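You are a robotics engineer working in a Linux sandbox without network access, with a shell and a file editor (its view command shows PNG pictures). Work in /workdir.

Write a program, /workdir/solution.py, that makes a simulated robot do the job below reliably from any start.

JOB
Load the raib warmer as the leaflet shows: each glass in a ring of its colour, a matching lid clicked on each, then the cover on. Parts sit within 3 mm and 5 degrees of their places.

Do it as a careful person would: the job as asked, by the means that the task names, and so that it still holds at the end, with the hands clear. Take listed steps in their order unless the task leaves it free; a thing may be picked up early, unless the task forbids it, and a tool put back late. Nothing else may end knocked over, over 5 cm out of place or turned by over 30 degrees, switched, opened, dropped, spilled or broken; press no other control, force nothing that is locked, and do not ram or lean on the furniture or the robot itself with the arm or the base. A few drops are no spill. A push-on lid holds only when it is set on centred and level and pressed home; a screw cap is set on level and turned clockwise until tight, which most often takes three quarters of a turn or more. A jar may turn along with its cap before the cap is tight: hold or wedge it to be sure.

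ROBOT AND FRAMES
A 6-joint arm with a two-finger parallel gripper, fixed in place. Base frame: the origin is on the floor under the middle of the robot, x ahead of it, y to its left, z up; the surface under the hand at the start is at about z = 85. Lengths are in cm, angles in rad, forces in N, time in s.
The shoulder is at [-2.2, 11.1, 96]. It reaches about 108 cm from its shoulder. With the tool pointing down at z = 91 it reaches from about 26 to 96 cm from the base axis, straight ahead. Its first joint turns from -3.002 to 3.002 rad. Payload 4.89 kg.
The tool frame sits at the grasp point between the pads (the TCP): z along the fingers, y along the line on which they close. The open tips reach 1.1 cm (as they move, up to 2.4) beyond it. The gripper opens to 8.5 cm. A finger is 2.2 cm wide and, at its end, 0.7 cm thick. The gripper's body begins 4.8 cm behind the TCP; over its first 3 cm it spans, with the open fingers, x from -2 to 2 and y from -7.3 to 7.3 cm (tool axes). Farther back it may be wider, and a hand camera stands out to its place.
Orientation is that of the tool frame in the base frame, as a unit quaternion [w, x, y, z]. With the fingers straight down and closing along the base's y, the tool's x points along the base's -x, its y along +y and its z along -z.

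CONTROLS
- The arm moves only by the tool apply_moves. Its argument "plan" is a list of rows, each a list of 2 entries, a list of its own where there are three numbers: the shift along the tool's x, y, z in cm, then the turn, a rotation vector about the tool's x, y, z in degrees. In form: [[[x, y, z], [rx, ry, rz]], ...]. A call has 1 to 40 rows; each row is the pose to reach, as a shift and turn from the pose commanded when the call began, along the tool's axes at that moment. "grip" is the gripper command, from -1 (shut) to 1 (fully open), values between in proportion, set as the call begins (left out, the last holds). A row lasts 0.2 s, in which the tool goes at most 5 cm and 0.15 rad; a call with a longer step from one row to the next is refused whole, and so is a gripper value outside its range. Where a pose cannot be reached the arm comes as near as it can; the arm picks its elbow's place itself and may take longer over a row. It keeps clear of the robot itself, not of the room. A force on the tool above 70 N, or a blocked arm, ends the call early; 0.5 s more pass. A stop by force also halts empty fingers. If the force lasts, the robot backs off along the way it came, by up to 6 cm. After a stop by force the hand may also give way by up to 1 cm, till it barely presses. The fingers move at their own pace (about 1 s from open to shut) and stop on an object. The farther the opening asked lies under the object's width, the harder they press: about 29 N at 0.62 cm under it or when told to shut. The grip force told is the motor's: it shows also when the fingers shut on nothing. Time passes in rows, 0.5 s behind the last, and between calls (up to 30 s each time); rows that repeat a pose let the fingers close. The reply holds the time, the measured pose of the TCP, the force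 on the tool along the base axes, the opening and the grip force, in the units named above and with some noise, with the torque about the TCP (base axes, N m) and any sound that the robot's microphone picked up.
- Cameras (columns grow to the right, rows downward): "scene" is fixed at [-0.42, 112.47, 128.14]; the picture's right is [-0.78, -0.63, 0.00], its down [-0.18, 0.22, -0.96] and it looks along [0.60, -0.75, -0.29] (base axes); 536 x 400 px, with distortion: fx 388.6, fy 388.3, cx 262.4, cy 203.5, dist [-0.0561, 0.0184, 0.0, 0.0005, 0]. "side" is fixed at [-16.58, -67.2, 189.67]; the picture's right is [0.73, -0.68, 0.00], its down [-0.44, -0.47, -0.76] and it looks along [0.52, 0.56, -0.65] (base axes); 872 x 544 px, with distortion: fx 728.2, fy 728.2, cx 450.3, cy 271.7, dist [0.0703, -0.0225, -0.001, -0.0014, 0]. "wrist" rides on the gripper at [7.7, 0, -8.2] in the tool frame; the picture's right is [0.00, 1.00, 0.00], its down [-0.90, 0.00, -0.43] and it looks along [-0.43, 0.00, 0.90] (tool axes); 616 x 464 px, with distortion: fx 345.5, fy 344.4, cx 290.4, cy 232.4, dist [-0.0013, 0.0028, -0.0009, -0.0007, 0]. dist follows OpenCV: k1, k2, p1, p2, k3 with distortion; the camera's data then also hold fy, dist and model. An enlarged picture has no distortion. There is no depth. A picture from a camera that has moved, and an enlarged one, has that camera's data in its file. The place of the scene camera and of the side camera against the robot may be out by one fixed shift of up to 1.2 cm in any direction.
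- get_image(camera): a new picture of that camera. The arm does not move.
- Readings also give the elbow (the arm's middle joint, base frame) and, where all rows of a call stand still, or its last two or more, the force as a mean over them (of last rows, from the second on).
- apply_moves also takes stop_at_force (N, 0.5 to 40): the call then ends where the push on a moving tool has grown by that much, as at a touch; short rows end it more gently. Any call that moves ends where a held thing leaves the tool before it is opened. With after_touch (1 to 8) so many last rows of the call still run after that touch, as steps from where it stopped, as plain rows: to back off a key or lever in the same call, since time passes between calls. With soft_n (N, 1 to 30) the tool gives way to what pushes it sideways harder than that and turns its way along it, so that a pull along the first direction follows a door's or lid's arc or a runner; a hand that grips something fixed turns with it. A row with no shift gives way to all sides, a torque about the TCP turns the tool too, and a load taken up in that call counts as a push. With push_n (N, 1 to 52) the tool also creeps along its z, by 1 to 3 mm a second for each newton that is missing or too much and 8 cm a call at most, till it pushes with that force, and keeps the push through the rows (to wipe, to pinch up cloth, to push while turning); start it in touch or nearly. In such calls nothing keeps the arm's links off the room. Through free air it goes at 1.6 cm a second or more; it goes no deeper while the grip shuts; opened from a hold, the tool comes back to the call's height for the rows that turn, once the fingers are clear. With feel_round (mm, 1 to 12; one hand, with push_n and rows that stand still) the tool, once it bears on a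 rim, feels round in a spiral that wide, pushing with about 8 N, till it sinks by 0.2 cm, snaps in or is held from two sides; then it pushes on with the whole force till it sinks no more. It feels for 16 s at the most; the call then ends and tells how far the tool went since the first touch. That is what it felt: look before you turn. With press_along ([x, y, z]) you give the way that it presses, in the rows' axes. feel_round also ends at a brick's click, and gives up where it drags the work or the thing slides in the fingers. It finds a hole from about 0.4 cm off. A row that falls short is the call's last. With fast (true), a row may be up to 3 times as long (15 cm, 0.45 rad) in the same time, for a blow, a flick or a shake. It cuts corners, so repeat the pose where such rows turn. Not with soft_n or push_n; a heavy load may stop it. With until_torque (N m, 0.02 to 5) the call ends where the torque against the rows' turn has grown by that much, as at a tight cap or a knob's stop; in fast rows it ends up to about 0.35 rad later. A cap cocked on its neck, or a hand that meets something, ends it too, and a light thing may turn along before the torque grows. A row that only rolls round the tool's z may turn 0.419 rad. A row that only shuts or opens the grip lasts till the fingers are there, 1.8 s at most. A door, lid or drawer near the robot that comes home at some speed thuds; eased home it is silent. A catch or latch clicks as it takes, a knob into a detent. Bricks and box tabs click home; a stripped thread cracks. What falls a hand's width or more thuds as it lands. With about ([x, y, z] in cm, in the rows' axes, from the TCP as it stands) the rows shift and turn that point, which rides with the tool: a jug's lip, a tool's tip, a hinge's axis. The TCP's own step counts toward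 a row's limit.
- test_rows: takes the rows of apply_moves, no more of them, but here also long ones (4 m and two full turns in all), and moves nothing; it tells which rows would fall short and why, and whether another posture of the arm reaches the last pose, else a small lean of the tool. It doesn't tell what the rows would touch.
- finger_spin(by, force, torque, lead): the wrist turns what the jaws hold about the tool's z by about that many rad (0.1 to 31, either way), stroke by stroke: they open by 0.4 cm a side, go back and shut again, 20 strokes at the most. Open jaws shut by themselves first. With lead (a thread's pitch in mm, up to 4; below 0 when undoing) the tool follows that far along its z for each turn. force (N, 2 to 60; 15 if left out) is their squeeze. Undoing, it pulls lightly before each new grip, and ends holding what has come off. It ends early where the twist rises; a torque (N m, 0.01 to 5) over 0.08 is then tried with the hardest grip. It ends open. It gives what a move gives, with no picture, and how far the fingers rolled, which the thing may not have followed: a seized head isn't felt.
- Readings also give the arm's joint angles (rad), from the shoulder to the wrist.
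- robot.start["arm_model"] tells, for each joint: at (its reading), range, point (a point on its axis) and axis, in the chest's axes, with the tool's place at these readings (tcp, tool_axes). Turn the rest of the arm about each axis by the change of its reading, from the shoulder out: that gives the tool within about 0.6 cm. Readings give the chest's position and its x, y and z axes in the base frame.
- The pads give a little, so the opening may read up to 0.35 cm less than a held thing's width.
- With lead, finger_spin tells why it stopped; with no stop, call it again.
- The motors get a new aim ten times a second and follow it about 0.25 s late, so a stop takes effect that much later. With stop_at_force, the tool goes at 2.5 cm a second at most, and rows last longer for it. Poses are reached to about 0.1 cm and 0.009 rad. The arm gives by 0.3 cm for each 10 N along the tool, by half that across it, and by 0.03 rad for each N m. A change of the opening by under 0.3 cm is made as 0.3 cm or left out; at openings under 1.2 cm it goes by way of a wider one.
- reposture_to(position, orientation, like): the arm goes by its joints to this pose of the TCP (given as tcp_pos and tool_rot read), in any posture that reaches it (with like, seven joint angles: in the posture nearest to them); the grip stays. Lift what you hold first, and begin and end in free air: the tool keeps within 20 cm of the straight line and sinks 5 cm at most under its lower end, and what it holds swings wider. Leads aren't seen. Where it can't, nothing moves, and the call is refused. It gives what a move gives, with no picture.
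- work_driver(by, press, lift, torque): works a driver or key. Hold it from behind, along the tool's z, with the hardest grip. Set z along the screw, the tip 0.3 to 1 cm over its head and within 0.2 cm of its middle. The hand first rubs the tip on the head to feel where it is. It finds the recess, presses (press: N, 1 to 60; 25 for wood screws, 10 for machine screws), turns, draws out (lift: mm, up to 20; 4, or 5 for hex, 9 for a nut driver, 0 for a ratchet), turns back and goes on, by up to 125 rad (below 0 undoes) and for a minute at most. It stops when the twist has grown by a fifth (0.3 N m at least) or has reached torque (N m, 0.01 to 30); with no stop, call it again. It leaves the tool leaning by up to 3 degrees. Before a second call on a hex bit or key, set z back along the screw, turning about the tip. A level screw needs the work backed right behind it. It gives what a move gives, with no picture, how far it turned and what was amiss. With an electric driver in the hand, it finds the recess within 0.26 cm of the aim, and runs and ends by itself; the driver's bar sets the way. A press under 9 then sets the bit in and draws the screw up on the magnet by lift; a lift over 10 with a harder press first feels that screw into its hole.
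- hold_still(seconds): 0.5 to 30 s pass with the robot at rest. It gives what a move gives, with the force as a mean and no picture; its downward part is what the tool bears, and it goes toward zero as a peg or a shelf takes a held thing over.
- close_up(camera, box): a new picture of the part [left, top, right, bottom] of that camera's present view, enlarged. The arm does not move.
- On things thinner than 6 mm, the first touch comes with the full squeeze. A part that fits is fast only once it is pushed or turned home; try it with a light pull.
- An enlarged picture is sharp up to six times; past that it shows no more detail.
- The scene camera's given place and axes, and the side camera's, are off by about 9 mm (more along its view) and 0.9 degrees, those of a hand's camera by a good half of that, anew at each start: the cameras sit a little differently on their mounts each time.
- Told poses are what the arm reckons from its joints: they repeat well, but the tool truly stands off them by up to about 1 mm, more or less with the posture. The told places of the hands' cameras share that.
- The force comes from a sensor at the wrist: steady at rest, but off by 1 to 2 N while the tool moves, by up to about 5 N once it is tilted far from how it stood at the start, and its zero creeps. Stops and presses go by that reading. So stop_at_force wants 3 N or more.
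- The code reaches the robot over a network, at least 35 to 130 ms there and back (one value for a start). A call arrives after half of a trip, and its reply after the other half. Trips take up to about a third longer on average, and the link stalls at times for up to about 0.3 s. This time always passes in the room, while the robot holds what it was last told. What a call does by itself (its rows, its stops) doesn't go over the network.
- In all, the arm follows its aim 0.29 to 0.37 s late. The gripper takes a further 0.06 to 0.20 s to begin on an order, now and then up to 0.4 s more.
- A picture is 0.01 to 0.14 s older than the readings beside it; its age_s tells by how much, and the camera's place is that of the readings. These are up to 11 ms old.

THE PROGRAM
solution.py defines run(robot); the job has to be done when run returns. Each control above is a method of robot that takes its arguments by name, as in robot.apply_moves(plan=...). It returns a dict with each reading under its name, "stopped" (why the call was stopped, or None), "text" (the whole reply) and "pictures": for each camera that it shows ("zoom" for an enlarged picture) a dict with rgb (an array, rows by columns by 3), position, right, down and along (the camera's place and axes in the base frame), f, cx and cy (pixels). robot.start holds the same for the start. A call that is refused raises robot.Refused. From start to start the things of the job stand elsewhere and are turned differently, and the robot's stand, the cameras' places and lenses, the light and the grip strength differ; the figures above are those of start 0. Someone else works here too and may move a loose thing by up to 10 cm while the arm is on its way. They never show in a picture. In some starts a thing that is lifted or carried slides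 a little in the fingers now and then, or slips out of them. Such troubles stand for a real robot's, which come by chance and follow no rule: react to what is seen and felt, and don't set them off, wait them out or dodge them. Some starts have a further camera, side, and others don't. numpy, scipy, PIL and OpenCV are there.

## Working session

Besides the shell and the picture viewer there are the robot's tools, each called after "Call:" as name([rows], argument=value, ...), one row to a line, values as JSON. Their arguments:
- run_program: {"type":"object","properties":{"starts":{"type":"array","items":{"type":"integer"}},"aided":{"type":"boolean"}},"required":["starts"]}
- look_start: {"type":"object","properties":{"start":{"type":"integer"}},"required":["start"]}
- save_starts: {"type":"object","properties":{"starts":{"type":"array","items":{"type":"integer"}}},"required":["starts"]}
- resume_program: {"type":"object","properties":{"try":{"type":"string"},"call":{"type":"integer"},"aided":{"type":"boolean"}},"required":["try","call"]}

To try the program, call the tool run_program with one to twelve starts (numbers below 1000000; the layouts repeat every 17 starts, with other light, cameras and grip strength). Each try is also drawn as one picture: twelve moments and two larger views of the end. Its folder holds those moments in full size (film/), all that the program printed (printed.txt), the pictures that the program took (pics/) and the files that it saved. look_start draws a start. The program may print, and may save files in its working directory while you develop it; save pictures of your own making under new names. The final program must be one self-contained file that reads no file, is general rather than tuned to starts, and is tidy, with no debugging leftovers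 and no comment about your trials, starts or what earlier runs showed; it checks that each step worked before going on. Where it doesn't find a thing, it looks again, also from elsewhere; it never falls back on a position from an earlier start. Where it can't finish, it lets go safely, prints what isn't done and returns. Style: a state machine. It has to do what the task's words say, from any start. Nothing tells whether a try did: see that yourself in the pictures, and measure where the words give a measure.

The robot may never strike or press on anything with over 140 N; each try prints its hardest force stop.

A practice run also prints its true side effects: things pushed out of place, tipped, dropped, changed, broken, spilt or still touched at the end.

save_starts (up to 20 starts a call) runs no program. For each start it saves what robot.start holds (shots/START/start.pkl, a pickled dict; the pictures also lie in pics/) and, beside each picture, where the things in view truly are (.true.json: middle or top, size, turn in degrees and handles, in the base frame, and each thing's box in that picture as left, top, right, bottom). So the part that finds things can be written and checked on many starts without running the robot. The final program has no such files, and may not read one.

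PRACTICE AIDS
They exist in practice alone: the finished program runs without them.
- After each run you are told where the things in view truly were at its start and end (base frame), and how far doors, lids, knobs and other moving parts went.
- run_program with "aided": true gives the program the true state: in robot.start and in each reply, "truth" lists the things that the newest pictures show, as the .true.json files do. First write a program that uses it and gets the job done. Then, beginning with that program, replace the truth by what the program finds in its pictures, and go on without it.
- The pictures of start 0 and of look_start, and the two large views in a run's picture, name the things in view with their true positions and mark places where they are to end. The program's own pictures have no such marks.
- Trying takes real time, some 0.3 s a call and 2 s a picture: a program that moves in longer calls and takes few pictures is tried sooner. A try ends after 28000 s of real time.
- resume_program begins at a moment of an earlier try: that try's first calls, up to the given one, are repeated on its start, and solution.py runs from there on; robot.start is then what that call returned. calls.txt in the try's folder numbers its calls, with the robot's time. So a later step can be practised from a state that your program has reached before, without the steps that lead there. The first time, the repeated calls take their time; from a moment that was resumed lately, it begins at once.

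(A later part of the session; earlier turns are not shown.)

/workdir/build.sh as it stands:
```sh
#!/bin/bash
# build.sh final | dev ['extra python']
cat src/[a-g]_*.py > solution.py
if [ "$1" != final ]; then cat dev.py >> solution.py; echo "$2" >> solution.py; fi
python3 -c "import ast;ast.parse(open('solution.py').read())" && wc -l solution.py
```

View /workdir/runs/016_start111/film.png

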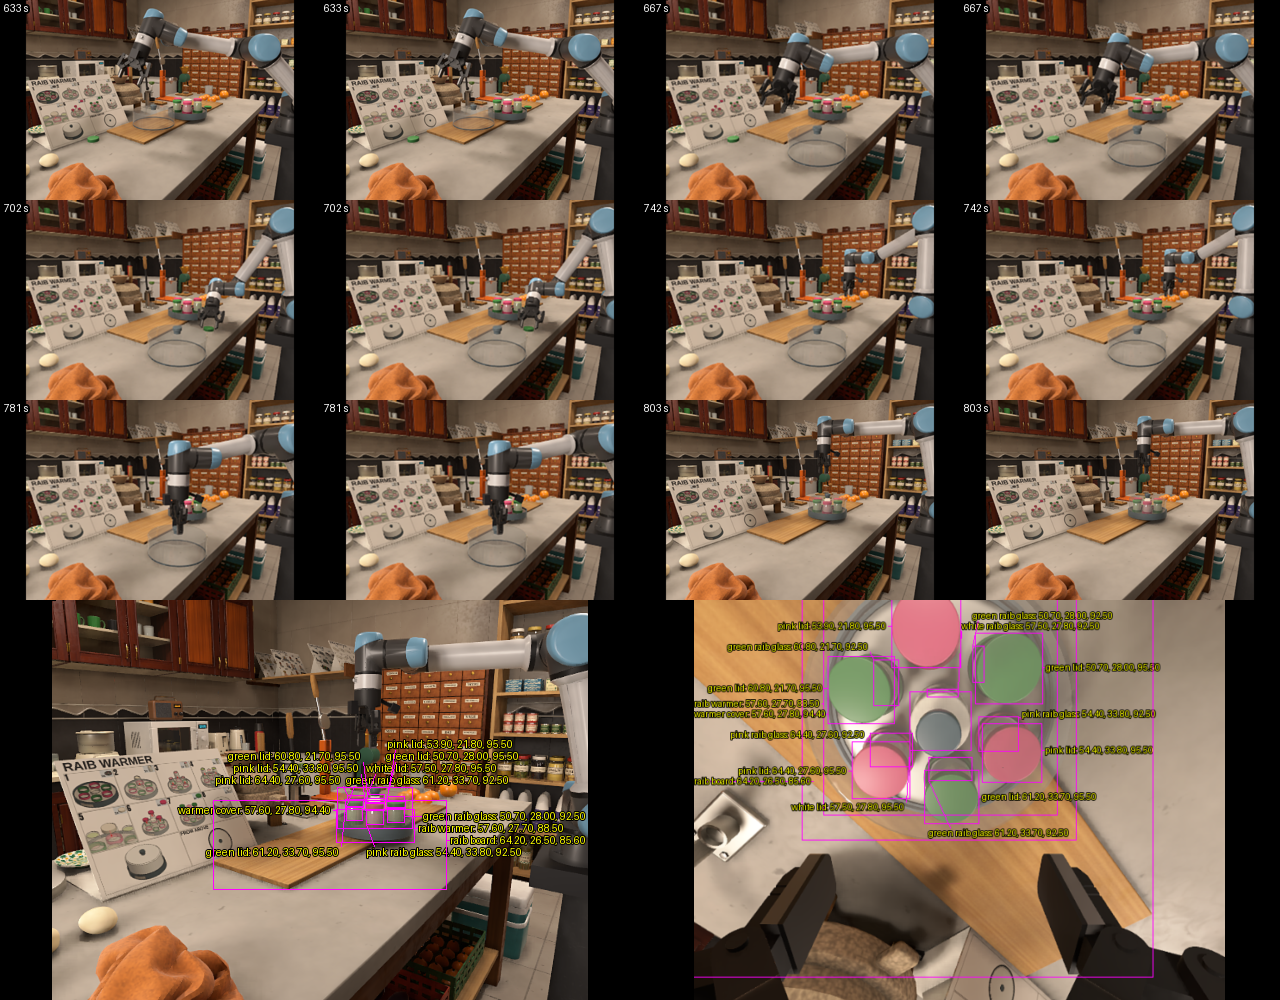

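```bash
cd /workdir && ./build.sh dev
```

```text
1636 solution.py
```

Call:
run_program(starts=[121,122,123,124,125,126,127,129,130,131,132,133], aided=true)

```text
start 121: the program ran to its end; ended at 1278 s after 687 calls; force stops 0; side effects: raib lid on the floor; picture: runs/017_start121/film.png
truly, at the start (base frame, cm): raib warmer middle [73.5, 15.9, 88.5], turned 4.0 degrees; white raib glass middle [69.2, -1.0, 89.3], turned -90.0 degrees; pink raib glass middle [77.4, -2.2, 89.3], turned -134.0 degrees; green raib glass middle [77.4, -9.0, 89.3], turned -90.0 degrees; pink raib glass middle [69.2, -9.0, 89.3], turned -90.0 degrees; green raib glass middle [69.5, -15.5, 89.3], turned -175.0 degrees; pink raib glass middle [77.4, -17.0, 89.3], turned -90.0 degrees; green raib glass middle [87.4, -24.7, 87.3], turned -92.0 degrees; warmer cover middle [69.2, 42.0, 91.2], turned -90.0 degrees; white lid middle [61.0, 58.5, 86.8], turned -90.0 degrees; pink lid middle [77.4, 58.5, 86.8], turned -90.0 degrees; green lid middle [68.3, 64.0, 86.7], turned -58.0 degrees; pink lid middle [58.1, -24.9, 86.8], turned 126.0 degrees; green lid middle [61.0, -1.0, 86.8], turned -90.0 degrees; pink lid middle [67.1, -25.8, 86.8], turned 147.0 degrees; green lid middle [58.6, -11.6, 86.8], turned -45.0 degrees
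truly, at the end (base frame, cm): raib warmer middle [73.5, 16.0, 88.5], turned 4.0 degrees; white raib glass middle [73.5, 16.1, 92.5], turned -89.0 degrees; pink raib glass middle [70.3, 9.9, 92.5], turned -98.0 degrees; green raib glass middle [66.6, 15.5, 92.5], turned -82.0 degrees; pink raib glass middle [69.6, 21.8, 92.5], turned -95.0 degrees; green raib glass middle [76.4, 22.2, 92.5], turned -137.0 degrees; pink raib glass middle [80.3, 16.5, 92.5], turned -89.0 degrees; green raib glass middle [77.3, 10.3, 92.5], turned 147.0 degrees; warmer cover middle [69.2, 42.0, 91.2], turned -90.0 degrees; white lid middle [73.5, 16.1, 95.5], turned -90.0 degrees; pink lid middle [69.6, 21.8, 95.5], turned -81.0 degrees; green lid middle [-45.3, 64.2, 0.6], turned -23.0 degrees; pink lid middle [70.3, 9.9, 95.5], turned 126.0 degrees; green lid middle [66.6, 15.5, 95.5], turned -144.0 degrees; pink lid middle [80.3, 16.5, 95.5], turned 142.0 degrees; green lid middle [76.4, 22.2, 95.5], turned -110.0 degrees
END done 13 calls 687 clock 1278.0 troubles 8

start 122: the program ran to its end; ended at 946 s after 485 calls; force stops 0; side effects: none; picture: runs/017_start122/film.png
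truly, at the start (base frame, cm): raib warmer middle [79.2, 16.5, 88.5], turned -90.0 degrees; white raib glass middle [79.2, -1.0, 89.3], turned -90.0 degrees; pink raib glass middle [87.4, -1.0, 89.3], turned -90.0 degrees; green raib glass middle [87.4, -9.0, 89.3], turned -90.0 degrees; pink raib glass middle [79.8, -8.1, 89.3], turned 92.0 degrees; green raib glass middle [79.2, -15.0, 89.3], turned 176.0 degrees; pink raib glass middle [87.4, -17.0, 89.3], turned -90.0 degrees; green raib glass middle [86.6, -23.7, 89.3], turned 4.0 degrees; warmer cover middle [79.2, 42.0, 91.2], turned -90.0 degrees; white lid middle [76.5, 57.8, 86.8], turned -5.0 degrees; pink lid middle [87.4, 58.5, 86.8], turned -90.0 degrees; green lid middle [76.0, 68.4, 85.6], turned 5.0 degrees; pink lid middle [71.0, -9.0, 86.8], turned -90.0 degrees; green lid middle [71.0, -1.0, 86.8], turned -90.0 degrees; pink lid middle [73.6, -21.8, 86.8], turned 12.0 degrees; green lid middle [63.9, -17.7, 85.6], turned 58.0 degrees
truly, at the end (base frame, cm): raib warmer middle [79.3, 16.6, 88.5], turned -90.0 degrees; white raib glass middle [79.3, 16.7, 92.5], turned -90.0 degrees; pink raib glass middle [85.3, 20.1, 92.5], turned -90.0 degrees; green raib glass middle [79.4, 23.6, 92.5], turned -170.0 degrees; pink raib glass middle [73.2, 20.1, 92.5], turned 91.0 degrees; green raib glass middle [85.3, 13.2, 92.5], turned -171.0 degrees; pink raib glass middle [79.2, 9.7, 92.5], turned -89.0 degrees; green raib glass middle [73.3, 13.0, 92.5], turned 77.0 degrees; warmer cover middle [79.3, 16.8, 94.4], turned -89.0 degrees; white lid middle [79.3, 16.7, 95.5], turned -4.0 degrees; pink lid middle [73.2, 20.1, 95.5], turned -115.0 degrees; green lid middle [73.3, 13.0, 95.5], turned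 140.0 degrees; pink lid middle [85.3, 20.1, 95.5], turned -62.0 degrees; green lid middle [79.4, 23.6, 95.5], turned 11.0 degrees; pink lid middle [79.2, 9.7, 95.5], turned -25.0 degrees; green lid middle [85.3, 13.2, 95.5], turned 54.0 degrees
END done 15 calls 485 clock 946.3 troubles 4

start 123: the program ran to its end; ended at 1197 s after 658 calls; force stops 0; side effects: raib lid on the floor; picture: runs/017_start123/film.png
truly, at the start (base frame, cm): raib warmer middle [69.2, 26.5, 88.5], turned -90.0 degrees; white raib glass middle [69.2, 9.0, 89.3], turned -90.0 degrees; pink raib glass middle [77.4, 9.0, 89.3], turned -90.0 degrees; green raib glass middle [79.8, 0.7, 89.3], turned -36.0 degrees; pink raib glass middle [69.2, 1.0, 89.3], turned -90.0 degrees; green raib glass middle [69.2, -7.0, 89.3], turned -90.0 degrees; pink raib glass middle [77.4, -7.0, 89.3], turned -90.0 degrees; green raib glass middle [78.0, -17.8, 89.3], turned -54.0 degrees; warmer cover middle [69.2, 52.0, 91.2], turned -90.0 degrees; white lid middle [61.0, 68.5, 86.8], turned -90.0 degrees; pink lid middle [76.8, 74.2, 86.6], turned -77.0 degrees; green lid middle [60.6, 76.6, 85.6], turned 36.0 degrees; pink lid middle [61.9, 1.8, 86.8], turned 8.0 degrees; green lid middle [61.0, 9.0, 86.8], turned -90.0 degrees; pink lid middle [69.1, -14.4, 86.8], turned 45.0 degrees; green lid middle [46.2, -1.6, 85.6], turned 168.0 degrees
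truly, at the end (base frame, cm): raib warmer middle [69.2, 26.5, 88.5], turned -90.0 degrees; white raib glass middle [69.2, 26.4, 92.5], turned -90.0 degrees; pink raib glass middle [63.2, 29.9, 92.5], turned -90.0 degrees; green raib glass middle [75.2, 23.0, 92.5], turned -35.0 degrees; pink raib glass middle [75.2, 29.9, 92.5], turned -86.0 degrees; green raib glass middle [69.3, 33.4, 92.5], turned -96.0 degrees; pink raib glass middle [69.2, 19.5, 92.5], turned -59.0 degrees; green raib glass middle [63.3, 23.0, 92.5], turned -83.0 degrees; warmer cover middle [69.2, 52.0, 91.2], turned -90.0 degrees; white lid middle [69.2, 26.4, 95.5], turned -89.0 degrees; pink lid middle [75.2, 29.9, 95.5], turned -42.0 degrees; green lid middle [17.5, 18.2, 2.5], turned 153.0 degrees; pink lid middle [69.2, 19.5, 95.5], turned 3.0 degrees; green lid middle [69.3, 33.4, 95.5], turned -84.0 degrees; pink lid middle [63.2, 29.9, 95.5], turned 45.0 degrees; green lid middle [63.3, 23.0, 95.5], turned 168.0 degrees
END done 13 calls 658 clock 1196.9 troubles 12

start 124: the program ran to its end; ended at 693 s after 357 calls; force stops 0; side effects: none; picture: runs/017_start124/film.png
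truly, at the start (base frame, cm): raib warmer middle [54.9, 42.9, 88.5], turned -45.0 degrees; white raib glass middle [67.3, 30.5, 89.3], turned -45.0 degrees; pink raib glass middle [73.1, 36.3, 89.3], turned -45.0 degrees; green raib glass middle [78.8, 30.7, 89.3], turned -45.0 degrees; pink raib glass middle [73.0, 24.9, 89.3], turned -45.0 degrees; green raib glass middle [77.6, 19.7, 89.3], turned -126.0 degrees; pink raib glass middle [84.4, 25.0, 89.3], turned -45.0 degrees; green raib glass middle [87.8, 18.7, 89.3], turned 81.0 degrees; warmer cover middle [30.5, 55.9, 91.2], turned 42.0 degrees; white lid middle [17.1, 83.6, 85.6], turned -54.0 degrees; pink lid middle [26.8, 82.4, 86.5], turned -131.0 degrees; green lid middle [11.4, 78.3, 85.6], turned 39.0 degrees; pink lid middle [61.7, 6.9, 85.6], turned 115.0 degrees; green lid middle [63.0, 22.6, 86.8], turned 80.0 degrees; pink lid middle [81.1, 10.4, 86.8], turned -45.0 degrees; green lid middle [75.5, 3.8, 86.5], turned 72.0 degrees
truly, at the end (base frame, cm): raib warmer middle [54.9, 43.0, 88.5], turned -45.0 degrees; white raib glass middle [54.9, 42.9, 92.5], turned -45.0 degrees; pink raib glass middle [59.9, 38.1, 92.5], turned -76.0 degrees; green raib glass middle [61.6, 44.7, 92.5], turned -25.0 degrees; pink raib glass middle [56.7, 49.7, 92.5], turned -40.0 degrees; green raib glass middle [53.0, 36.3, 92.5], turned -117.0 degrees; pink raib glass middle [48.2, 41.2, 92.5], turned -46.0 degrees; green raib glass middle [50.1, 47.9, 92.5], turned 61.0 degrees; warmer cover middle [54.8, 42.8, 94.4], turned 42.0 degrees; white lid middle [54.9, 42.9, 95.5], turned -54.0 degrees; pink lid middle [59.9, 38.1, 95.5], turned -161.0 degrees; green lid middle [61.6, 44.7, 95.5], turned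 -6.0 degrees; pink lid middle [56.7, 49.7, 95.5], turned 66.0 degrees; green lid middle [50.1, 47.9, 95.5], turned 143.0 degrees; pink lid middle [48.2, 41.2, 95.5], turned -55.0 degrees; green lid middle [53.0, 36.3, 95.5], turned -109.0 degrees
END done 15 calls 357 clock 692.6 troubles 0

start 125: the program ran to its end; ended at 1125 s after 564 calls; force stops 0; side effects: none; picture: runs/017_start125/film.png
truly, at the start (base frame, cm): raib warmer middle [69.2, 26.5, 88.5], turned -90.0 degrees; white raib glass middle [66.6, 8.0, 89.3], turned 67.0 degrees; pink raib glass middle [77.4, 9.0, 89.3], turned -90.0 degrees; green raib glass middle [68.3, 0.0, 89.3], turned 2.0 degrees; pink raib glass middle [51.3, -18.9, 87.3], turned -91.0 degrees; green raib glass middle [87.5, -15.7, 87.3], turned 91.0 degrees; pink raib glass middle [77.4, -7.0, 89.3], turned -90.0 degrees; green raib glass middle [76.0, 1.3, 89.3], turned 71.0 degrees; warmer cover middle [69.2, 52.0, 91.2], turned -90.0 degrees; white lid middle [61.3, 74.9, 86.4], turned -77.0 degrees; pink lid middle [77.4, 68.5, 86.8], turned -90.0 degrees; green lid middle [68.9, 72.3, 86.8], turned -124.0 degrees; pink lid middle [46.8, -8.1, 85.6], turned -179.0 degrees; green lid middle [57.7, 9.0, 86.8], turned -165.0 degrees; pink lid middle [64.7, -18.2, 86.8], turned -33.0 degrees; green lid middle [60.0, -8.5, 86.8], turned 0.0 degrees
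truly, at the end (base frame, cm): raib warmer middle [69.2, 26.5, 88.5], turned -90.0 degrees; white raib glass middle [69.3, 26.4, 92.5], turned 78.0 degrees; pink raib glass middle [63.3, 29.9, 92.5], turned -90.0 degrees; green raib glass middle [63.4, 23.1, 92.5], turned 6.0 degrees; pink raib glass middle [75.2, 29.8, 92.5], turned -128.0 degrees; green raib glass middle [75.2, 22.9, 92.5], turned -134.0 degrees; pink raib glass middle [69.3, 19.5, 92.5], turned -61.0 degrees; green raib glass middle [69.3, 33.2, 92.5], turned 101.0 degrees; warmer cover middle [69.3, 26.3, 94.4], turned -90.0 degrees; white lid middle [69.3, 26.4, 95.5], turned -102.0 degrees; pink lid middle [63.3, 29.9, 95.5], turned -98.0 degrees; green lid middle [69.3, 33.2, 95.5], turned -153.0 degrees; pink lid middle [75.2, 29.8, 95.5], turned -115.0 degrees; green lid middle [63.4, 23.1, 95.5], turned -165.0 degrees; pink lid middle [69.3, 19.5, 95.5], turned -32.0 degrees; green lid middle [75.2, 22.9, 95.5], turned -120.0 degrees
END done 15 calls 564 clock 1125.2 troubles 4

start 126: the program ran to its end; ended at 837 s after 436 calls; force stops 0; side effects: none; picture: runs/017_start126/film.png
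truly, at the start (base frame, cm): raib warmer middle [64.2, 11.5, 88.5], turned -90.0 degrees; white raib glass middle [64.2, -6.0, 89.3], turned -90.0 degrees; pink raib glass middle [81.8, -5.1, 87.3], turned -90.0 degrees; green raib glass middle [74.8, -14.7, 89.3], turned -91.0 degrees; pink raib glass middle [67.3, -12.1, 89.3], turned -95.0 degrees; green raib glass middle [64.2, -22.0, 89.3], turned -90.0 degrees; pink raib glass middle [72.4, -24.8, 89.3], turned -21.0 degrees; green raib glass middle [73.3, -33.9, 89.3], turned 96.0 degrees; warmer cover middle [64.2, 37.0, 91.2], turned -90.0 degrees; white lid middle [67.2, 65.0, 85.6], turned -50.0 degrees; pink lid middle [72.4, 53.5, 86.8], turned -90.0 degrees; green lid middle [57.0, 53.9, 86.8], turned 117.0 degrees; pink lid middle [44.3, -32.4, 85.6], turned -29.0 degrees; green lid middle [56.0, -6.0, 86.8], turned -90.0 degrees; pink lid middle [60.1, -31.4, 86.8], turned -176.0 degrees; green lid middle [51.0, -17.8, 86.4], turned 129.0 degrees
truly, at the end (base frame, cm): raib warmer middle [64.2, 11.5, 88.5], turned -90.0 degrees; white raib glass middle [64.2, 11.5, 92.5], turned -90.0 degrees; pink raib glass middle [70.2, 14.9, 92.5], turned 35.0 degrees; green raib glass middle [64.2, 18.4, 92.5], turned 178.0 degrees; pink raib glass middle [58.3, 14.9, 92.5], turned -94.0 degrees; green raib glass middle [70.1, 8.0, 92.5], turned -89.0 degrees; pink raib glass middle [64.2, 4.5, 92.5], turned -50.0 degrees; green raib glass middle [58.2, 8.0, 92.5], turned 155.0 degrees; warmer cover middle [64.2, 11.3, 94.4], turned -90.0 degrees; white lid middle [64.2, 11.5, 95.5], turned -53.0 degrees; pink lid middle [70.2, 14.9, 95.5], turned -88.0 degrees; green lid middle [58.2, 8.0, 95.5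], turned -120.0 degrees; pink lid middle [64.2, 4.5, 95.5], turned -30.0 degrees; green lid middle [64.2, 18.4, 95.5], turned -28.0 degrees; pink lid middle [58.3, 14.9, 95.5], turned -175.0 degrees; green lid middle [70.1, 8.0, 95.5], turned 81.0 degrees
END done 15 calls 436 clock 836.7 troubles 2

start 127: the program ran to its end; ended at 715 s after 387 calls; force stops 0; side effects: none; picture: runs/017_start127/film.png
truly, at the start (base frame, cm): raib warmer middle [64.2, 11.5, 88.5], turned -90.0 degrees; white raib glass middle [64.2, -6.0, 89.3], turned -90.0 degrees; pink raib glass middle [72.4, -4.4, 89.3], turned -27.0 degrees; green raib glass middle [71.3, -13.7, 89.3], turned 44.0 degrees; pink raib glass middle [62.7, -18.9, 89.3], turned 109.0 degrees; green raib glass middle [67.3, -29.4, 89.3], turned 138.0 degrees; pink raib glass middle [72.4, -22.0, 89.3], turned -90.0 degrees; green raib glass middle [81.5, -32.9, 87.3], turned -87.0 degrees; warmer cover middle [64.2, 37.0, 91.2], turned -90.0 degrees; white lid middle [56.0, 53.5, 86.8], turned -90.0 degrees; pink lid middle [62.3, 61.6, 85.6], turned -173.0 degrees; green lid middle [66.3, 52.3, 86.8], turned 174.0 degrees; pink lid middle [56.0, -14.0, 86.8], turned -90.0 degrees; green lid middle [56.0, -6.0, 86.8], turned -90.0 degrees; pink lid middle [59.7, -30.0, 86.8], turned -90.0 degrees; green lid middle [53.3, -22.1, 86.8], turned -65.0 degrees
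truly, at the end (base frame, cm): raib warmer middle [64.2, 11.5, 88.5], turned -90.0 degrees; white raib glass middle [64.2, 11.5, 92.5], turned -91.0 degrees; pink raib glass middle [64.1, 4.7, 92.5], turned -62.0 degrees; green raib glass middle [58.3, 8.2, 92.5], turned 15.0 degrees; pink raib glass middle [70.3, 15.0, 92.5], turned 139.0 degrees; green raib glass middle [64.2, 18.5, 92.5], turned 168.0 degrees; pink raib glass middle [58.3, 15.0, 92.5], turned -90.0 degrees; green raib glass middle [70.2, 8.2, 92.5], turned -67.0 degrees; warmer cover middle [64.4, 11.6, 94.4], turned -90.0 degrees; white lid middle [64.2, 11.5, 95.5], turned -93.0 degrees; pink lid middle [58.3, 15.0, 95.5], turned 132.0 degrees; green lid middle [58.3, 8.2, 95.5], turned 145.0 degrees; pink lid middle [70.3, 15.0, 95.5], turned -118.0 degrees; green lid middle [64.2, 18.5, 95.5], turned -62.0 degrees; pink lid middle [64.1, 4.7, 95.5], turned -75.0 degrees; green lid middle [70.2, 8.2, 95.5], turned -94.0 degrees
END done 15 calls 387 clock 715.2 troubles 0

start 129: the program ran to its end; ended at 1018 s after 512 calls; force stops 0; side effects: none; picture: runs/017_start129/film.png
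truly, at the start (base frame, cm): raib warmer middle [69.2, 21.5, 88.5], turned -90.0 degrees; white raib glass middle [70.5, 5.4, 89.3], turned -34.0 degrees; pink raib glass middle [77.4, 4.0, 89.3], turned -90.0 degrees; green raib glass middle [77.4, -4.0, 89.3], turned -90.0 degrees; pink raib glass middle [69.2, -4.0, 89.3], turned -90.0 degrees; green raib glass middle [69.2, -12.0, 89.3], turned -90.0 degrees; pink raib glass middle [77.4, -12.0, 89.3], turned -90.0 degrees; green raib glass middle [87.5, -19.7, 87.3], turned -93.0 degrees; warmer cover middle [69.2, 47.0, 91.2], turned -90.0 degrees; white lid middle [61.1, 70.4, 86.3], turned -164.0 degrees; pink lid middle [72.7, 74.6, 85.6], turned -116.0 degrees; green lid middle [74.8, 62.5, 86.8], turned 74.0 degrees; pink lid middle [56.7, -12.3, 86.7], turned 40.0 degrees; green lid middle [59.9, 3.9, 86.8], turned -99.0 degrees; pink lid middle [70.5, -19.0, 86.8], turned 153.0 degrees; green lid middle [55.2, -20.8, 86.3], turned 166.0 degrees
truly, at the end (base frame, cm): raib warmer middle [69.2, 21.5, 88.5], turned -90.0 degrees; white raib glass middle [69.2, 21.4, 92.5], turned -33.0 degrees; pink raib glass middle [69.2, 14.5, 92.5], turned -60.0 degrees; green raib glass middle [69.1, 28.4, 92.5], turned 180.0 degrees; pink raib glass middle [63.2, 25.0, 92.5], turned -94.0 degrees; green raib glass middle [63.2, 18.0, 92.5], turned -90.0 degrees; pink raib glass middle [75.2, 24.9, 92.5], turned -92.0 degrees; green raib glass middle [75.2, 18.0, 92.5], turned 160.0 degrees; warmer cover middle [69.2, 47.0, 91.2], turned -90.0 degrees; white lid middle [69.2, 21.4, 95.5], turned 178.0 degrees; pink lid middle [43.0, 28.9, 85.6], turned 167.0 degrees; green lid middle [74.8, 62.5, 86.8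], turned 74.0 degrees; pink lid middle [56.7, -12.3, 86.7], turned 40.0 degrees; green lid middle [59.9, 3.9, 86.8], turned -99.0 degrees; pink lid middle [63.2, 25.0, 95.5], turned 158.0 degrees; green lid middle [55.2, -20.8, 86.3], turned 166.0 degrees
END done 9 calls 512 clock 1018.2 troubles 11

start 130: the program ran to its end; ended at 835 s after 444 calls; force stops 0; side effects: none; picture: runs/017_start130/film.png
truly, at the start (base frame, cm): raib warmer middle [69.2, 26.5, 88.5], turned -90.0 degrees; white raib glass middle [70.1, -11.2, 89.3], turned -47.0 degrees; pink raib glass middle [77.4, 9.0, 89.3], turned -90.0 degrees; green raib glass middle [67.1, 9.6, 89.3], turned -9.0 degrees; pink raib glass middle [69.2, 1.0, 89.3], turned -90.0 degrees; green raib glass middle [63.2, -12.4, 89.3], turned 3.0 degrees; pink raib glass middle [78.6, -12.5, 89.3], turned 46.0 degrees; green raib glass middle [71.5, -18.5, 89.3], turned -88.0 degrees; warmer cover middle [69.2, 52.0, 91.2], turned -90.0 degrees; white lid middle [65.3, 67.9, 86.8], turned 136.0 degrees; pink lid middle [62.7, 80.7, 85.6], turned -164.0 degrees; green lid middle [75.4, 74.5, 86.5], turned 98.0 degrees; pink lid middle [60.4, -1.5, 86.8], turned -156.0 degrees; green lid middle [56.4, 7.7, 86.6], turned -58.0 degrees; pink lid middle [57.6, -19.8, 86.5], turned 21.0 degrees; green lid middle [49.5, -3.6, 85.6], turned 27.0 degrees
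truly, at the end (base frame, cm): raib warmer middle [69.2, 26.5, 88.5], turned -90.0 degrees; white raib glass middle [69.3, 26.4, 92.5], turned -45.0 degrees; pink raib glass middle [75.3, 30.0, 92.5], turned -89.0 degrees; green raib glass middle [75.3, 23.1, 92.5], turned -29.0 degrees; pink raib glass middle [63.3, 30.0, 92.5], turned -91.0 degrees; green raib glass middle [63.3, 23.0, 92.5], turned 2.0 degrees; pink raib glass middle [69.3, 19.5, 92.5], turned 76.0 degrees; green raib glass middle [69.3, 33.3, 92.5], turned -43.0 degrees; warmer cover middle [69.3, 26.4, 94.4], turned -90.0 degrees; white lid middle [69.3, 26.4, 95.5], turned 136.0 degrees; pink lid middle [63.3, 30.0, 95.5], turned 135.0 degrees; green lid middle [63.3, 23.0, 95.5], turned -179.0 degrees; pink lid middle [69.3, 19.5, 95.5], turned -142.0 degrees; green lid middle [75.3, 23.1, 95.5], turned -25.0 degrees; pink lid middle [75.3, 30.0, 95.5], turned 136.0 degrees; green lid middle [69.3, 33.3, 95.5], turned 118.0 degrees
END done 15 calls 444 clock 835.2 troubles 2

start 131: the program ran to its end; ended at 789 s after 425 calls; force stops 0; side effects: none; picture: runs/017_start131/film.png
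truly, at the start (base frame, cm): raib warmer middle [64.2, 16.5, 88.5], turned -90.0 degrees; white raib glass middle [64.2, -1.0, 89.3], turned -90.0 degrees; pink raib glass middle [72.1, 0.1, 89.3], turned -2.0 degrees; green raib glass middle [75.0, -7.9, 89.3], turned -166.0 degrees; pink raib glass middle [65.8, -9.9, 89.3], turned -70.0 degrees; green raib glass middle [64.2, -17.0, 89.3], turned -90.0 degrees; pink raib glass middle [82.2, -19.4, 87.3], turned -94.0 degrees; green raib glass middle [71.1, -27.9, 89.3], turned 1.0 degrees; warmer cover middle [64.2, 42.0, 91.2], turned -90.0 degrees; white lid middle [56.8, 69.3, 85.6], turned 32.0 degrees; pink lid middle [65.8, 69.7, 85.6], turned -156.0 degrees; green lid middle [60.8, 57.3, 86.8], turned -16.0 degrees; pink lid middle [56.0, -9.0, 86.8], turned -90.0 degrees; green lid middle [54.9, -0.3, 86.8], turned 80.0 degrees; pink lid middle [56.6, -28.2, 86.8], turned 175.0 degrees; green lid middle [46.1, -16.6, 85.6], turned -125.0 degrees
truly, at the end (base frame, cm): raib warmer middle [64.2, 16.5, 88.5], turned -90.0 degrees; white raib glass middle [64.3, 16.6, 92.5], turned -88.0 degrees; pink raib glass middle [64.2, 9.7, 92.5], turned 28.0 degrees; green raib glass middle [64.3, 23.4, 92.5], turned 101.0 degrees; pink raib glass middle [58.2, 20.1, 92.5], turned -68.0 degrees; green raib glass middle [58.2, 13.0, 92.5], turned -90.0 degrees; pink raib glass middle [70.3, 20.0, 92.5], turned 158.0 degrees; green raib glass middle [70.3, 13.2, 92.5], turned -29.0 degrees; warmer cover middle [64.2, 16.7, 94.4], turned -90.0 degrees; white lid middle [64.3, 16.6, 95.5], turned 31.0 degrees; pink lid middle [58.2, 20.1, 95.5], turned 143.0 degrees; green lid middle [70.3, 13.2, 95.5], turned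 -129.0 degrees; pink lid middle [64.2, 9.7, 95.5], turned -75.0 degrees; green lid middle [64.3, 23.4, 95.5], turned 110.0 degrees; pink lid middle [70.3, 20.0, 95.5], turned -114.0 degrees; green lid middle [58.2, 13.0, 95.5], turned -122.0 degrees
END done 15 calls 425 clock 789.3 troubles 1

start 132: the program ran to its end; ended at 986 s after 493 calls; force stops 0; side effects: none; picture: runs/017_start132/film.png
truly, at the start (base frame, cm): raib warmer middle [77.2, 25.4, 88.5], turned 1.0 degrees; white raib glass middle [74.2, 9.0, 89.3], turned -90.0 degrees; pink raib glass middle [82.4, 9.0, 89.3], turned -90.0 degrees; green raib glass middle [83.4, 2.3, 89.3], turned 110.0 degrees; pink raib glass middle [74.2, 1.0, 89.3], turned -90.0 degrees; green raib glass middle [74.2, -7.0, 89.3], turned -90.0 degrees; pink raib glass middle [85.9, -8.7, 89.3], turned 48.0 degrees; green raib glass middle [83.7, -17.7, 89.3], turned 104.0 degrees; warmer cover middle [74.2, 52.0, 91.2], turned -90.0 degrees; white lid middle [66.4, 79.9, 85.6], turned -61.0 degrees; pink lid middle [82.4, 68.5, 86.8], turned -90.0 degrees; green lid middle [74.2, 68.5, 86.8], turned -90.0 degrees; pink lid middle [61.7, 1.5, 86.7], turned 112.0 degrees; green lid middle [66.0, 9.0, 86.8], turned -90.0 degrees; pink lid middle [72.2, -15.5, 86.8], turned 128.0 degrees; green lid middle [62.4, -7.1, 86.8], turned 54.0 degrees
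truly, at the end (base frame, cm): raib warmer middle [77.2, 25.4, 88.5], turned 1.0 degrees; white raib glass middle [77.3, 25.4, 92.5], turned -90.0 degrees; pink raib glass middle [84.1, 25.4, 92.5], turned -60.0 degrees; green raib glass middle [70.3, 25.2, 92.5], turned 127.0 degrees; pink raib glass middle [73.8, 19.3, 92.5], turned -90.0 degrees; green raib glass middle [80.8, 19.4, 92.5], turned -90.0 degrees; pink raib glass middle [73.7, 31.2, 92.5], turned 48.0 degrees; green raib glass middle [80.7, 31.3, 92.5], turned 104.0 degrees; warmer cover middle [77.2, 25.2, 94.4], turned -90.0 degrees; white lid middle [77.3, 25.4, 95.5], turned -96.0 degrees; pink lid middle [73.7, 31.2, 95.5], turned -120.0 degrees; green lid middle [70.3, 25.2, 95.5], turned -92.0 degrees; pink lid middle [84.1, 25.4, 95.5], turned 122.0 degrees; green lid middle [80.8, 19.4, 95.5], turned -110.0 degrees; pink lid middle [73.8, 19.3, 95.5], turned 142.0 degrees; green lid middle [80.7, 31.3, 95.5], turned -27.0 degrees
END done 15 calls 493 clock 985.6 troubles 4

start 133: the program ran to its end; ended at 805 s after 427 calls; force stops 0; side effects: none; picture: runs/017_start133/film.png
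truly, at the start (base frame, cm): raib warmer middle [74.2, 11.5, 88.5], turned -90.0 degrees; white raib glass middle [74.2, -6.0, 89.3], turned -90.0 degrees; pink raib glass middle [85.9, -6.3, 89.3], turned -49.0 degrees; green raib glass middle [82.4, -14.0, 89.3], turned -90.0 degrees; pink raib glass middle [56.6, -33.3, 87.3], turned 90.0 degrees; green raib glass middle [78.1, -24.4, 89.3], turned 176.0 degrees; pink raib glass middle [91.7, -26.0, 87.3], turned -94.0 degrees; green raib glass middle [74.9, -14.0, 89.3], turned -131.0 degrees; warmer cover middle [74.2, 37.0, 91.2], turned -90.0 degrees; white lid middle [66.0, 53.5, 86.8], turned -90.0 degrees; pink lid middle [72.5, 68.2, 85.6], turned 3.0 degrees; green lid middle [81.1, 53.2, 86.8], turned -156.0 degrees; pink lid middle [56.9, -13.5, 85.6], turned 84.0 degrees; green lid middle [67.3, -7.1, 86.8], turned 11.0 degrees; pink lid middle [71.2, -32.4, 86.8], turned 106.0 degrees; green lid middle [62.6, -26.1, 86.8], turned 78.0 degrees
truly, at the end (base frame, cm): raib warmer middle [74.2, 11.5, 88.5], turned -90.0 degrees; white raib glass middle [74.2, 11.6, 92.5], turned -90.0 degrees; pink raib glass middle [68.3, 15.0, 92.5], turned -30.0 degrees; green raib glass middle [68.2, 8.1, 92.5], turned -49.0 degrees; pink raib glass middle [74.2, 4.5, 92.5], turned 67.0 degrees; green raib glass middle [80.1, 8.1, 92.5], turned 176.0 degrees; pink raib glass middle [80.1, 15.0, 92.5], turned -165.0 degrees; green raib glass middle [74.2, 18.5, 92.5], turned -100.0 degrees; warmer cover middle [74.2, 11.7, 94.4], turned -91.0 degrees; white lid middle [74.2, 11.6, 95.5], turned -89.0 degrees; pink lid middle [68.3, 15.0, 95.5], turned -40.0 degrees; green lid middle [68.2, 8.1, 95.5],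 turned 174.0 degrees; pink lid middle [80.1, 15.0, 95.5], turned 144.0 degrees; green lid middle [80.1, 8.1, 95.5], turned 110.0 degrees; pink lid middle [74.2, 4.5, 95.5], turned 107.0 degrees; green lid middle [74.2, 18.5, 95.5], turned 48.0 degrees
END done 15 calls 427 clock 805.4 troubles 1
```

```bash
cd /workdir; for s in 121 123 129; do grep -v '^      ' runs/017_start$s/dev.txt | grep -n -E "TROUBLE|^park|^study|^relocate|^survey|left the|heard: t|False" | cut -c1-165 | head -34; echo; done
```

```text
4:survey [16] 8.9s 
81:study [145] 0.4s green glass [ 87.45 -24.61  87.18] err [ 0.05  0.09 -0.12] tilt 89/90
91:park [164] 0.3s tilt 90 lean 14
92:study [173] 0.3s green glass [41.98 21.47 87.29] err [-0.02  0.07 -0.01] tilt 91/90
95:relocate [182] 0.6s 
96:study [190] 0.4s green glass [41.94 21.55 87.24] err [-0.06  0.15 -0.06] tilt 90/90
105:park [206] 0.3s tilt 0 lean 49
148:study [273] 0.5s pink lid [ 58.08 -24.73  86.77] err [-0.02  0.17 -0.03] tilt 0/0
178:study [320] 0.5s green lid [ 58.57 -11.43  86.79] err [-0.03  0.17 -0.01] tilt 0/0
209:study [368] 0.3s green lid [68.3  64.17 86.62] err [ 0.    0.07 -0.08] tilt 25/26
217:   warmer False s0.79 moved [0. 0. 0.] err [-0.    0.12  0.07] tilt 0/0
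223:   warmer False s0.80 moved [0. 0. 0.] err [-0.02  0.12  0.07] tilt 0/0
229:   warmer False s0.78 moved [0. 0. 0.] err [-0.01  0.12  0.07] tilt 0/0
235:   warmer False s0.72 moved [0. 0. 0.] err [-0.03  0.11  0.07] tilt 0/0
237:   ~ 468 [ 33.9   42.14 119.95] F [0.1, -1.1, 0.1] gap 1.4 ['heard: thud', 'stopped in row 21: the held thing left the tool; the command']
238:TROUBLE in find_warmer call 468 the arm was stopped (stopped in row 21: the held thing left the tool; the commanded pose is now the measured one)
239:green lid: the arm was stopped (stopped in row 21: the held thing left the tool; the commanded pose is now the measured one)
240:   ~ 469 [ 33.91  42.17 119.95] F [0.1, -0.6, 0.6] gap 6.08 ['heard: thud']
242:relocate [470] 0.7s 
244:survey [477] 3.5s 
245:TROUBLE in choose call 501 it was not found
249:survey [503] 3.0s 
250:TROUBLE in choose call 528 it was not found
254:survey [530] 2.9s 
255:study [555] 0.3s green lid [66.54 15.71 96.66] err [-0.06  0.11  1.16] tilt 4/0
260:TROUBLE in grip call 570 the fingers closed to 0.24 cm
263:relocate [573] 1.1s 
265:survey [581] 3.0s 
266:TROUBLE in choose call 605 it was not found
270:survey [607] 3.3s 
271:TROUBLE in choose call 632 it was not found
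275:survey [634] 3.1s 
276:TROUBLE in choose call 659 it was not found
280:survey [661] 3.1s 

4:survey [16] 17.4s 
6:survey [40] 71.2s 
56:   there False s0.02 moved [0. 0. 0.] err [5.82 2.57 0.06] tilt 0/0
58:relocate [136] 1.8s 
64:   ~ 152 [ 77.3  -11.65 103.22] F [-0.4, 0.1, -0.8] gap 0.0 ['stopped in row 4: the held thing left the tool; the commande']
65:TROUBLE in aim call 152 the arm was stopped (stopped in row 4: the held thing left the tool; the commanded pose is now the measured one)
66:green glass: the arm was stopped (stopped in row 4: the held thing left the tool; the commanded pose is now the measured one)
68:relocate [154] 1.3s 
148:TROUBLE in choose call 271 it was not found
152:survey [273] 4.0s 
153:TROUBLE in choose call 298 it was not found
157:survey [300] 3.8s 
158:TROUBLE in choose call 325 it was not found
162:survey [327] 2.5s 
163:study [352] 0.4s pink lid [76.91 74.17 86.53] err [ 0.11 -0.03 -0.07] tilt 24/24
173:park [370] 0.3s tilt 0 lean 60
224:   warmer False s0.87 moved [0. 0. 0.] err [ 0.04 -0.13  0.06] tilt 0/0
226:   ~ 461 [ 33.86  19.16 119.57] F [0.0, 0.2, -0.7] gap 0.0 ['heard: thud', 'stopped in row 14: the held thing left the tool; the command']
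227:TROUBLE in find_warmer call 461 the arm was stopped (stopped in row 14: the held thing left the tool; the commanded pose is now the measured one)
228:green lid: the arm was stopped (stopped in row 14: the held thing left the tool; the commanded pose is now the measured one)
230:relocate [463] 0.5s 
232:survey [470] 3.5s 
233:TROUBLE in choose call 495 it was not found
237:survey [497] 3.1s 
238:TROUBLE in choose call 522 it was not found
242:survey [524] 3.2s 
243:TROUBLE in choose call 549 it was not found
247:survey [551] 3.1s 
248:TROUBLE in choose call 576 it was not found
252:survey [578] 3.2s 
253:TROUBLE in choose call 603 it was not found
257:survey [605] 2.7s 
258:TROUBLE in choose call 630 it was not found
262:survey [632] 2.3s 

4:survey [16] 9.5s 
45:   ~ 99 [ 77.11 -12.14  95.39] F [0.0, -0.3, 0.2] gap 1.25 ['stopped in row 2: the held thing left the tool; the commande']
46:TROUBLE in grip call 99 the arm was stopped (stopped in row 2: the held thing left the tool; the commanded pose is now the measured one)
47:pink glass: the arm was stopped (stopped in row 2: the held thing left the tool; the commanded pose is now the measured one)
49:relocate [102] 1.5s 
88:study [162] 0.4s green glass [ 87.49 -19.85  87.18] err [-0.01 -0.15 -0.12] tilt 90/90
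98:park [180] 0.3s tilt 90 lean 13
99:study [189] 0.3s green glass [41.44 18.6  87.25] err [ 0.04 -0.1  -0.05] tilt 90/90
108:park [204] 0.3s tilt 0 lean 50
122:study [230] 0.3s white lid [61.1  70.33 86.23] err [ 0.   -0.07 -0.07] tilt 15/16
145:   warmer False s0.61 moved [0. 0. 0.] err [ 0.05 -0.14  0.04] tilt 0/0
148:TROUBLE in find_warmer call 296 the arm fell short of its way
152:   warmer False s0.61 moved [0. 0. 0.] err [ 0.05 -0.14  0.04] tilt 0/0
154:   ~ 318 [ 36.84  30.84 119.67] F [0.0, -0.2, -0.4] gap 3.2 ['heard: thud', 'stopped in row 10: the held thing left the tool; the command']
155:TROUBLE in find_warmer call 318 the arm was stopped (stopped in row 10: the held thing left the tool; the commanded pose is now the measured one)
156:pink lid: the arm was stopped (stopped in row 10: the held thing left the tool; the commanded pose is now the measured one)
158:relocate [320] 0.7s 
175:study [348] 0.5s pink lid [34.45 24.65 85.69] err [-0.05 -0.05  0.09] tilt 180/180
184:park [365] 2.3s tilt 179 lean 53
185:relocate [372] 0.7s 
188:study [382] 0.5s pink lid [43.   28.78 85.69] err [ 0.   -0.12  0.09] tilt 180/180
197:park [399] 2.5s tilt 180 lean 54
198:relocate [406] 0.6s 
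201:study [416] 0.6s pink lid [43.06 28.77 85.69] err [-0.04 -0.13  0.09] tilt 180/180
210:park [433] 3.0s tilt 180 lean 54
211:relocate [440] 0.7s 
214:study [450] 0.5s pink lid [42.97 28.81 85.69] err [-0.03 -0.09  0.09] tilt 180/180
223:park [467] 2.7s tilt 180 lean 54
224:relocate [474] 0.6s 
227:study [484] 0.5s pink lid [42.96 28.75 85.69] err [-0.04 -0.05  0.09] tilt 180/180
234:TROUBLE in park call 501 it cannot be taken so that it fits its place
238:TROUBLE in park call 502 it cannot be taken so that it fits its place
241:TROUBLE in park call 503 it cannot be taken so that it fits its place
245:TROUBLE in park call 504 it cannot be taken so that it fits its place
```

```bash
cd /workdir && for s in 122 125 126 130 131 132 133; do echo == $s; grep -v '^      ' runs/017_start$s/dev.txt | grep -E "TROUBLE|^park|^relocate|^survey|left the|heard: t|False|went since|^press_top|^choose" | grep -v "^[a-z]* [a-z]*: " | cut -c1-130 ; done; grep -h "left the tool; the commande'" runs/01[2-4]*/dev.txt | cut -c1-100
```

```text
== 122
survey [16] 7.0s 
   ~ 70 [73.26 19.98 94.64] F [-0.1, 0.1, 0.9] gap 4.6 ['the tool went since the first touch: [0.01, -0.05, -1.02]', 'stopped in r
   ~ 90 [78.92  9.59 94.72] F [1.2, 0.2, 0.5] gap 4.56 ['the tool went since the first touch: [-0.22, -0.16, 0.04]', 'stopped in r
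press_top [181] 0.1s 
choose [190] 0.4s cover
park [198] 0.3s tilt 0 lean 0
   warmer False s0.77 moved [0. 0. 0.] err [0.03 0.09 0.04] tilt 0/0
TROUBLE in find_warmer call 240 the arm fell short of its way
   warmer False s0.77 moved [0. 0. 0.] err [0.03 0.09 0.04] tilt 0/0
TROUBLE in find_warmer call 266 the arm fell short of its way
park [266] 0.2s tilt 0 lean 30
   ~ 305 [79.03  9.77 97.28] F [-0.5, -0.6, 2.5] gap 5.0 ['the tool went since the first touch: [-0.18, 0.02, -0.68]', 'stopped in
   warmer False s0.81 moved [0. 0. 0.] err [0.07 0.12 0.04] tilt 0/0
TROUBLE in find_warmer call 389 the arm fell short of its way
   warmer False s0.81 moved [0. 0. 0.] err [0.07 0.12 0.04] tilt 0/0
TROUBLE in find_warmer call 417 the arm fell short of its way
park [417] 0.2s tilt 0 lean 26
   ~ 438 [73.3  12.89 97.17] F [-1.9, 1.1, 9.2] gap 5.0 ['the tool went since the first touch: [0.04, -0.27, -0.42]']
   ~ 460 [85.24 13.21 97.2 ] F [-3.3, -1.9, 8.2] gap 5.04 ['the tool went since the first touch: [0.04, 0.01, -0.04]']
== 125
survey [16] 13.5s 
park [108] 0.2s tilt 0 lean 49
   there False s0.12 moved [0. 0. 0.] err [ 2.5  -5.9   0.07] tilt 0/0
relocate [135] 3.2s 
   ~ 172 [63.19 23.01 94.68] F [0.0, 0.1, 0.3] gap 4.61 ['the tool went since the first touch: [-0.08, 0.03, -1.04]', 'stopped in 
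park [196] 0.3s tilt 90 lean 14
relocate [214] 1.0s 
park [238] 0.3s tilt 0 lean 49
   warmer False s0.89 moved [0. 0. 0.] err [-0.   -0.14  0.07] tilt 0/0
TROUBLE in find_warmer call 306 the arm fell short of its way
   warmer False s0.89 moved [0. 0. 0.] err [-0.   -0.14  0.07] tilt 0/0
TROUBLE in find_warmer call 332 the arm fell short of its way
TROUBLE in park call 333 the arm fell short of its way
   warmer False s0.89 moved [0. 0. 0.] err [-0.   -0.14  0.07] tilt 0/0
TROUBLE in find_warmer call 359 the arm fell short of its way
park [359] 0.2s tilt 0 lean 18
   ~ 379 [69.16 26.28 97.29] F [-3.1, 0.2, 7.5] gap 4.96 ['the tool went since the first touch: [-0.05, 0.03, -0.02]']
choose [386] 0.5s cover
park [394] 0.4s tilt 0 lean 0
   ~ 414 [62.87 29.64 97.58] F [0.3, 1.6, 1.3] gap 4.99 ['the tool went since the first touch: [-0.06, 0.03, -0.63]', 'stopped in 
press_top [417] 0.1s 
press_top [488] 0.1s 
   ~ 539 [75.   22.99 97.45] F [0.1, 0.9, 1.9] gap 5.04 ['the tool went since the first touch: [-0.19, 0.11, -0.41]', 'stopped in 
== 126
survey [16] 60.2s 
   ~ 83 [ 70.73 -15.87 103.18] F [-0.6, -0.5, -0.4] gap 0.0 ['stopped in row 5: the held thing left the tool; the commande']
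TROUBLE in aim call 83 the arm was stopped (stopped in row 5: the held thing left the tool; the commanded pose is now the measured
relocate [85] 5.0s 
park [129] 0.2s tilt 90 lean 12
park [153] 0.3s tilt 0 lean 50
press_top [272] 0.1s 
   ~ 355 [58.15  7.97 97.44] F [-0.4, -0.1, 1.3] gap 4.99 ['the tool went since the first touch: [0.07, 0.06, -0.53]', 'stopped in
TROUBLE in choose call 362 it was not found
survey [364] 5.4s 
== 130
survey [16] 7.5s 
   ~ 121 [69.23 33.32 94.53] F [0.0, 0.7, -0.1] gap 4.56 ['the tool went since the first touch: [-0.08, -0.02, -1.09]', 'stopped i
press_top [196] 0.1s 
   warmer False s0.82 moved [0. 0. 0.] err [-0.   -0.05 -0.04] tilt 0/0
TROUBLE in find_warmer call 269 the arm fell short of its way
   warmer False s0.82 moved [0. 0. 0.] err [-0.   -0.05 -0.04] tilt 0/0
TROUBLE in find_warmer call 297 the arm fell short of its way
park [297] 0.2s tilt 0 lean 21
   ~ 337 [69.21 33.28 97.08] F [-0.7, 4.1, 8.3] gap 4.95 ['the tool went since the first touch: [-0.14, -0.12, -0.05]']
park [363] 0.3s tilt 0 lean 55
press_top [417] 0.1s 
== 131
survey [16] 11.5s 
   there False s0.11 moved [0. 0. 0.] err [-6.28  3.9   0.  ] tilt 0/0
relocate [64] 5.1s 
park [124] 0.2s tilt 90 lean 15
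park [148] 0.3s tilt 0 lean 49
   ~ 206 [58.08 13.17 94.69] F [-0.1, 1.3, -1.7] gap 4.59 ['the tool went since the first touch: [-0.21, -0.08, 0.04]', 'stopped i
TROUBLE in choose call 211 it was not found
survey [213] 7.5s 
press_top [292] 0.1s 
press_top [398] 0.1s 
== 132
survey [16] 12.4s 
   warmer False s0.91 moved [0. 0. 0.] err [ 0.12 -0.04  0.03] tilt 0/0
TROUBLE in find_warmer call 199 the arm fell short of its way
   warmer False s0.91 moved [0. 0. 0.] err [ 0.12 -0.04  0.03] tilt 0/0
TROUBLE in find_warmer call 225 the arm fell short of its way
park [225] 0.2s tilt 0 lean 30
choose [251] 0.4s cover
park [259] 0.3s tilt 0 lean 1
   warmer False s0.75 moved [0. 0. 0.] err [ 0.1  -0.03  0.03] tilt 0/0
TROUBLE in find_warmer call 300 the arm fell short of its way
   warmer False s0.75 moved [0. 0. 0.] err [ 0.1  -0.03  0.03] tilt 0/0
TROUBLE in find_warmer call 326 the arm fell short of its way
park [326] 0.2s tilt 0 lean 35
   ~ 442 [70.31 25.14 97.58] F [0.2, 0.2, 6.9] gap 5.04 ['the tool went since the first touch: [0.06, -0.04, 0.0]']
press_top [445] 0.1s 
== 133
survey [16] 14.1s 
park [93] 0.3s tilt 0 lean 50
park [137] 0.3s tilt 90 lean 9
park [162] 0.2s tilt 0 lean 49
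   ~ 271 [68.06 14.99 97.57] F [0.8, -2.0, 9.1] gap 4.99 ['the tool went since the first touch: [-0.02, 0.0, -0.02]']
press_top [274] 0.1s 
   ~ 365 [68.01  8.08 97.49] F [0.3, 1.2, 7.5] gap 5.04 ['the tool went since the first touch: [-0.02, -0.01, 0.02]']
   ~ 400 [ 74.08  37.05 100.7 ] F [-0.5, 0.5, 0.2] gap 0.0 ['stopped in row 2: the held thing left the tool; the commande']
TROUBLE in grip call 400 the arm was stopped (stopped in row 2: the held thing left the tool; the commanded pose is now the measur
cover: the arm was stopped (stopped in row 2: the held thing left the tool; the commanded pose is now the measured one)
relocate [402] 0.7s 
   ~ 144 [ 69.27 -31.83  95.44] F [-0.4, -0.1, 0.2] gap 3.49 ['stopped in row 2: the held thing left
   ~ 201 [ 70.83  42.68 100.45] F [-0.5, 0.7, -0.5] gap 1.04 ['stopped in row 7: the held thing left
   ~ 233 [48.34  3.71 92.08] F [1.8, 0.2, 0.3] gap 2.69 ['stopped in row 2: the held thing left the 
```

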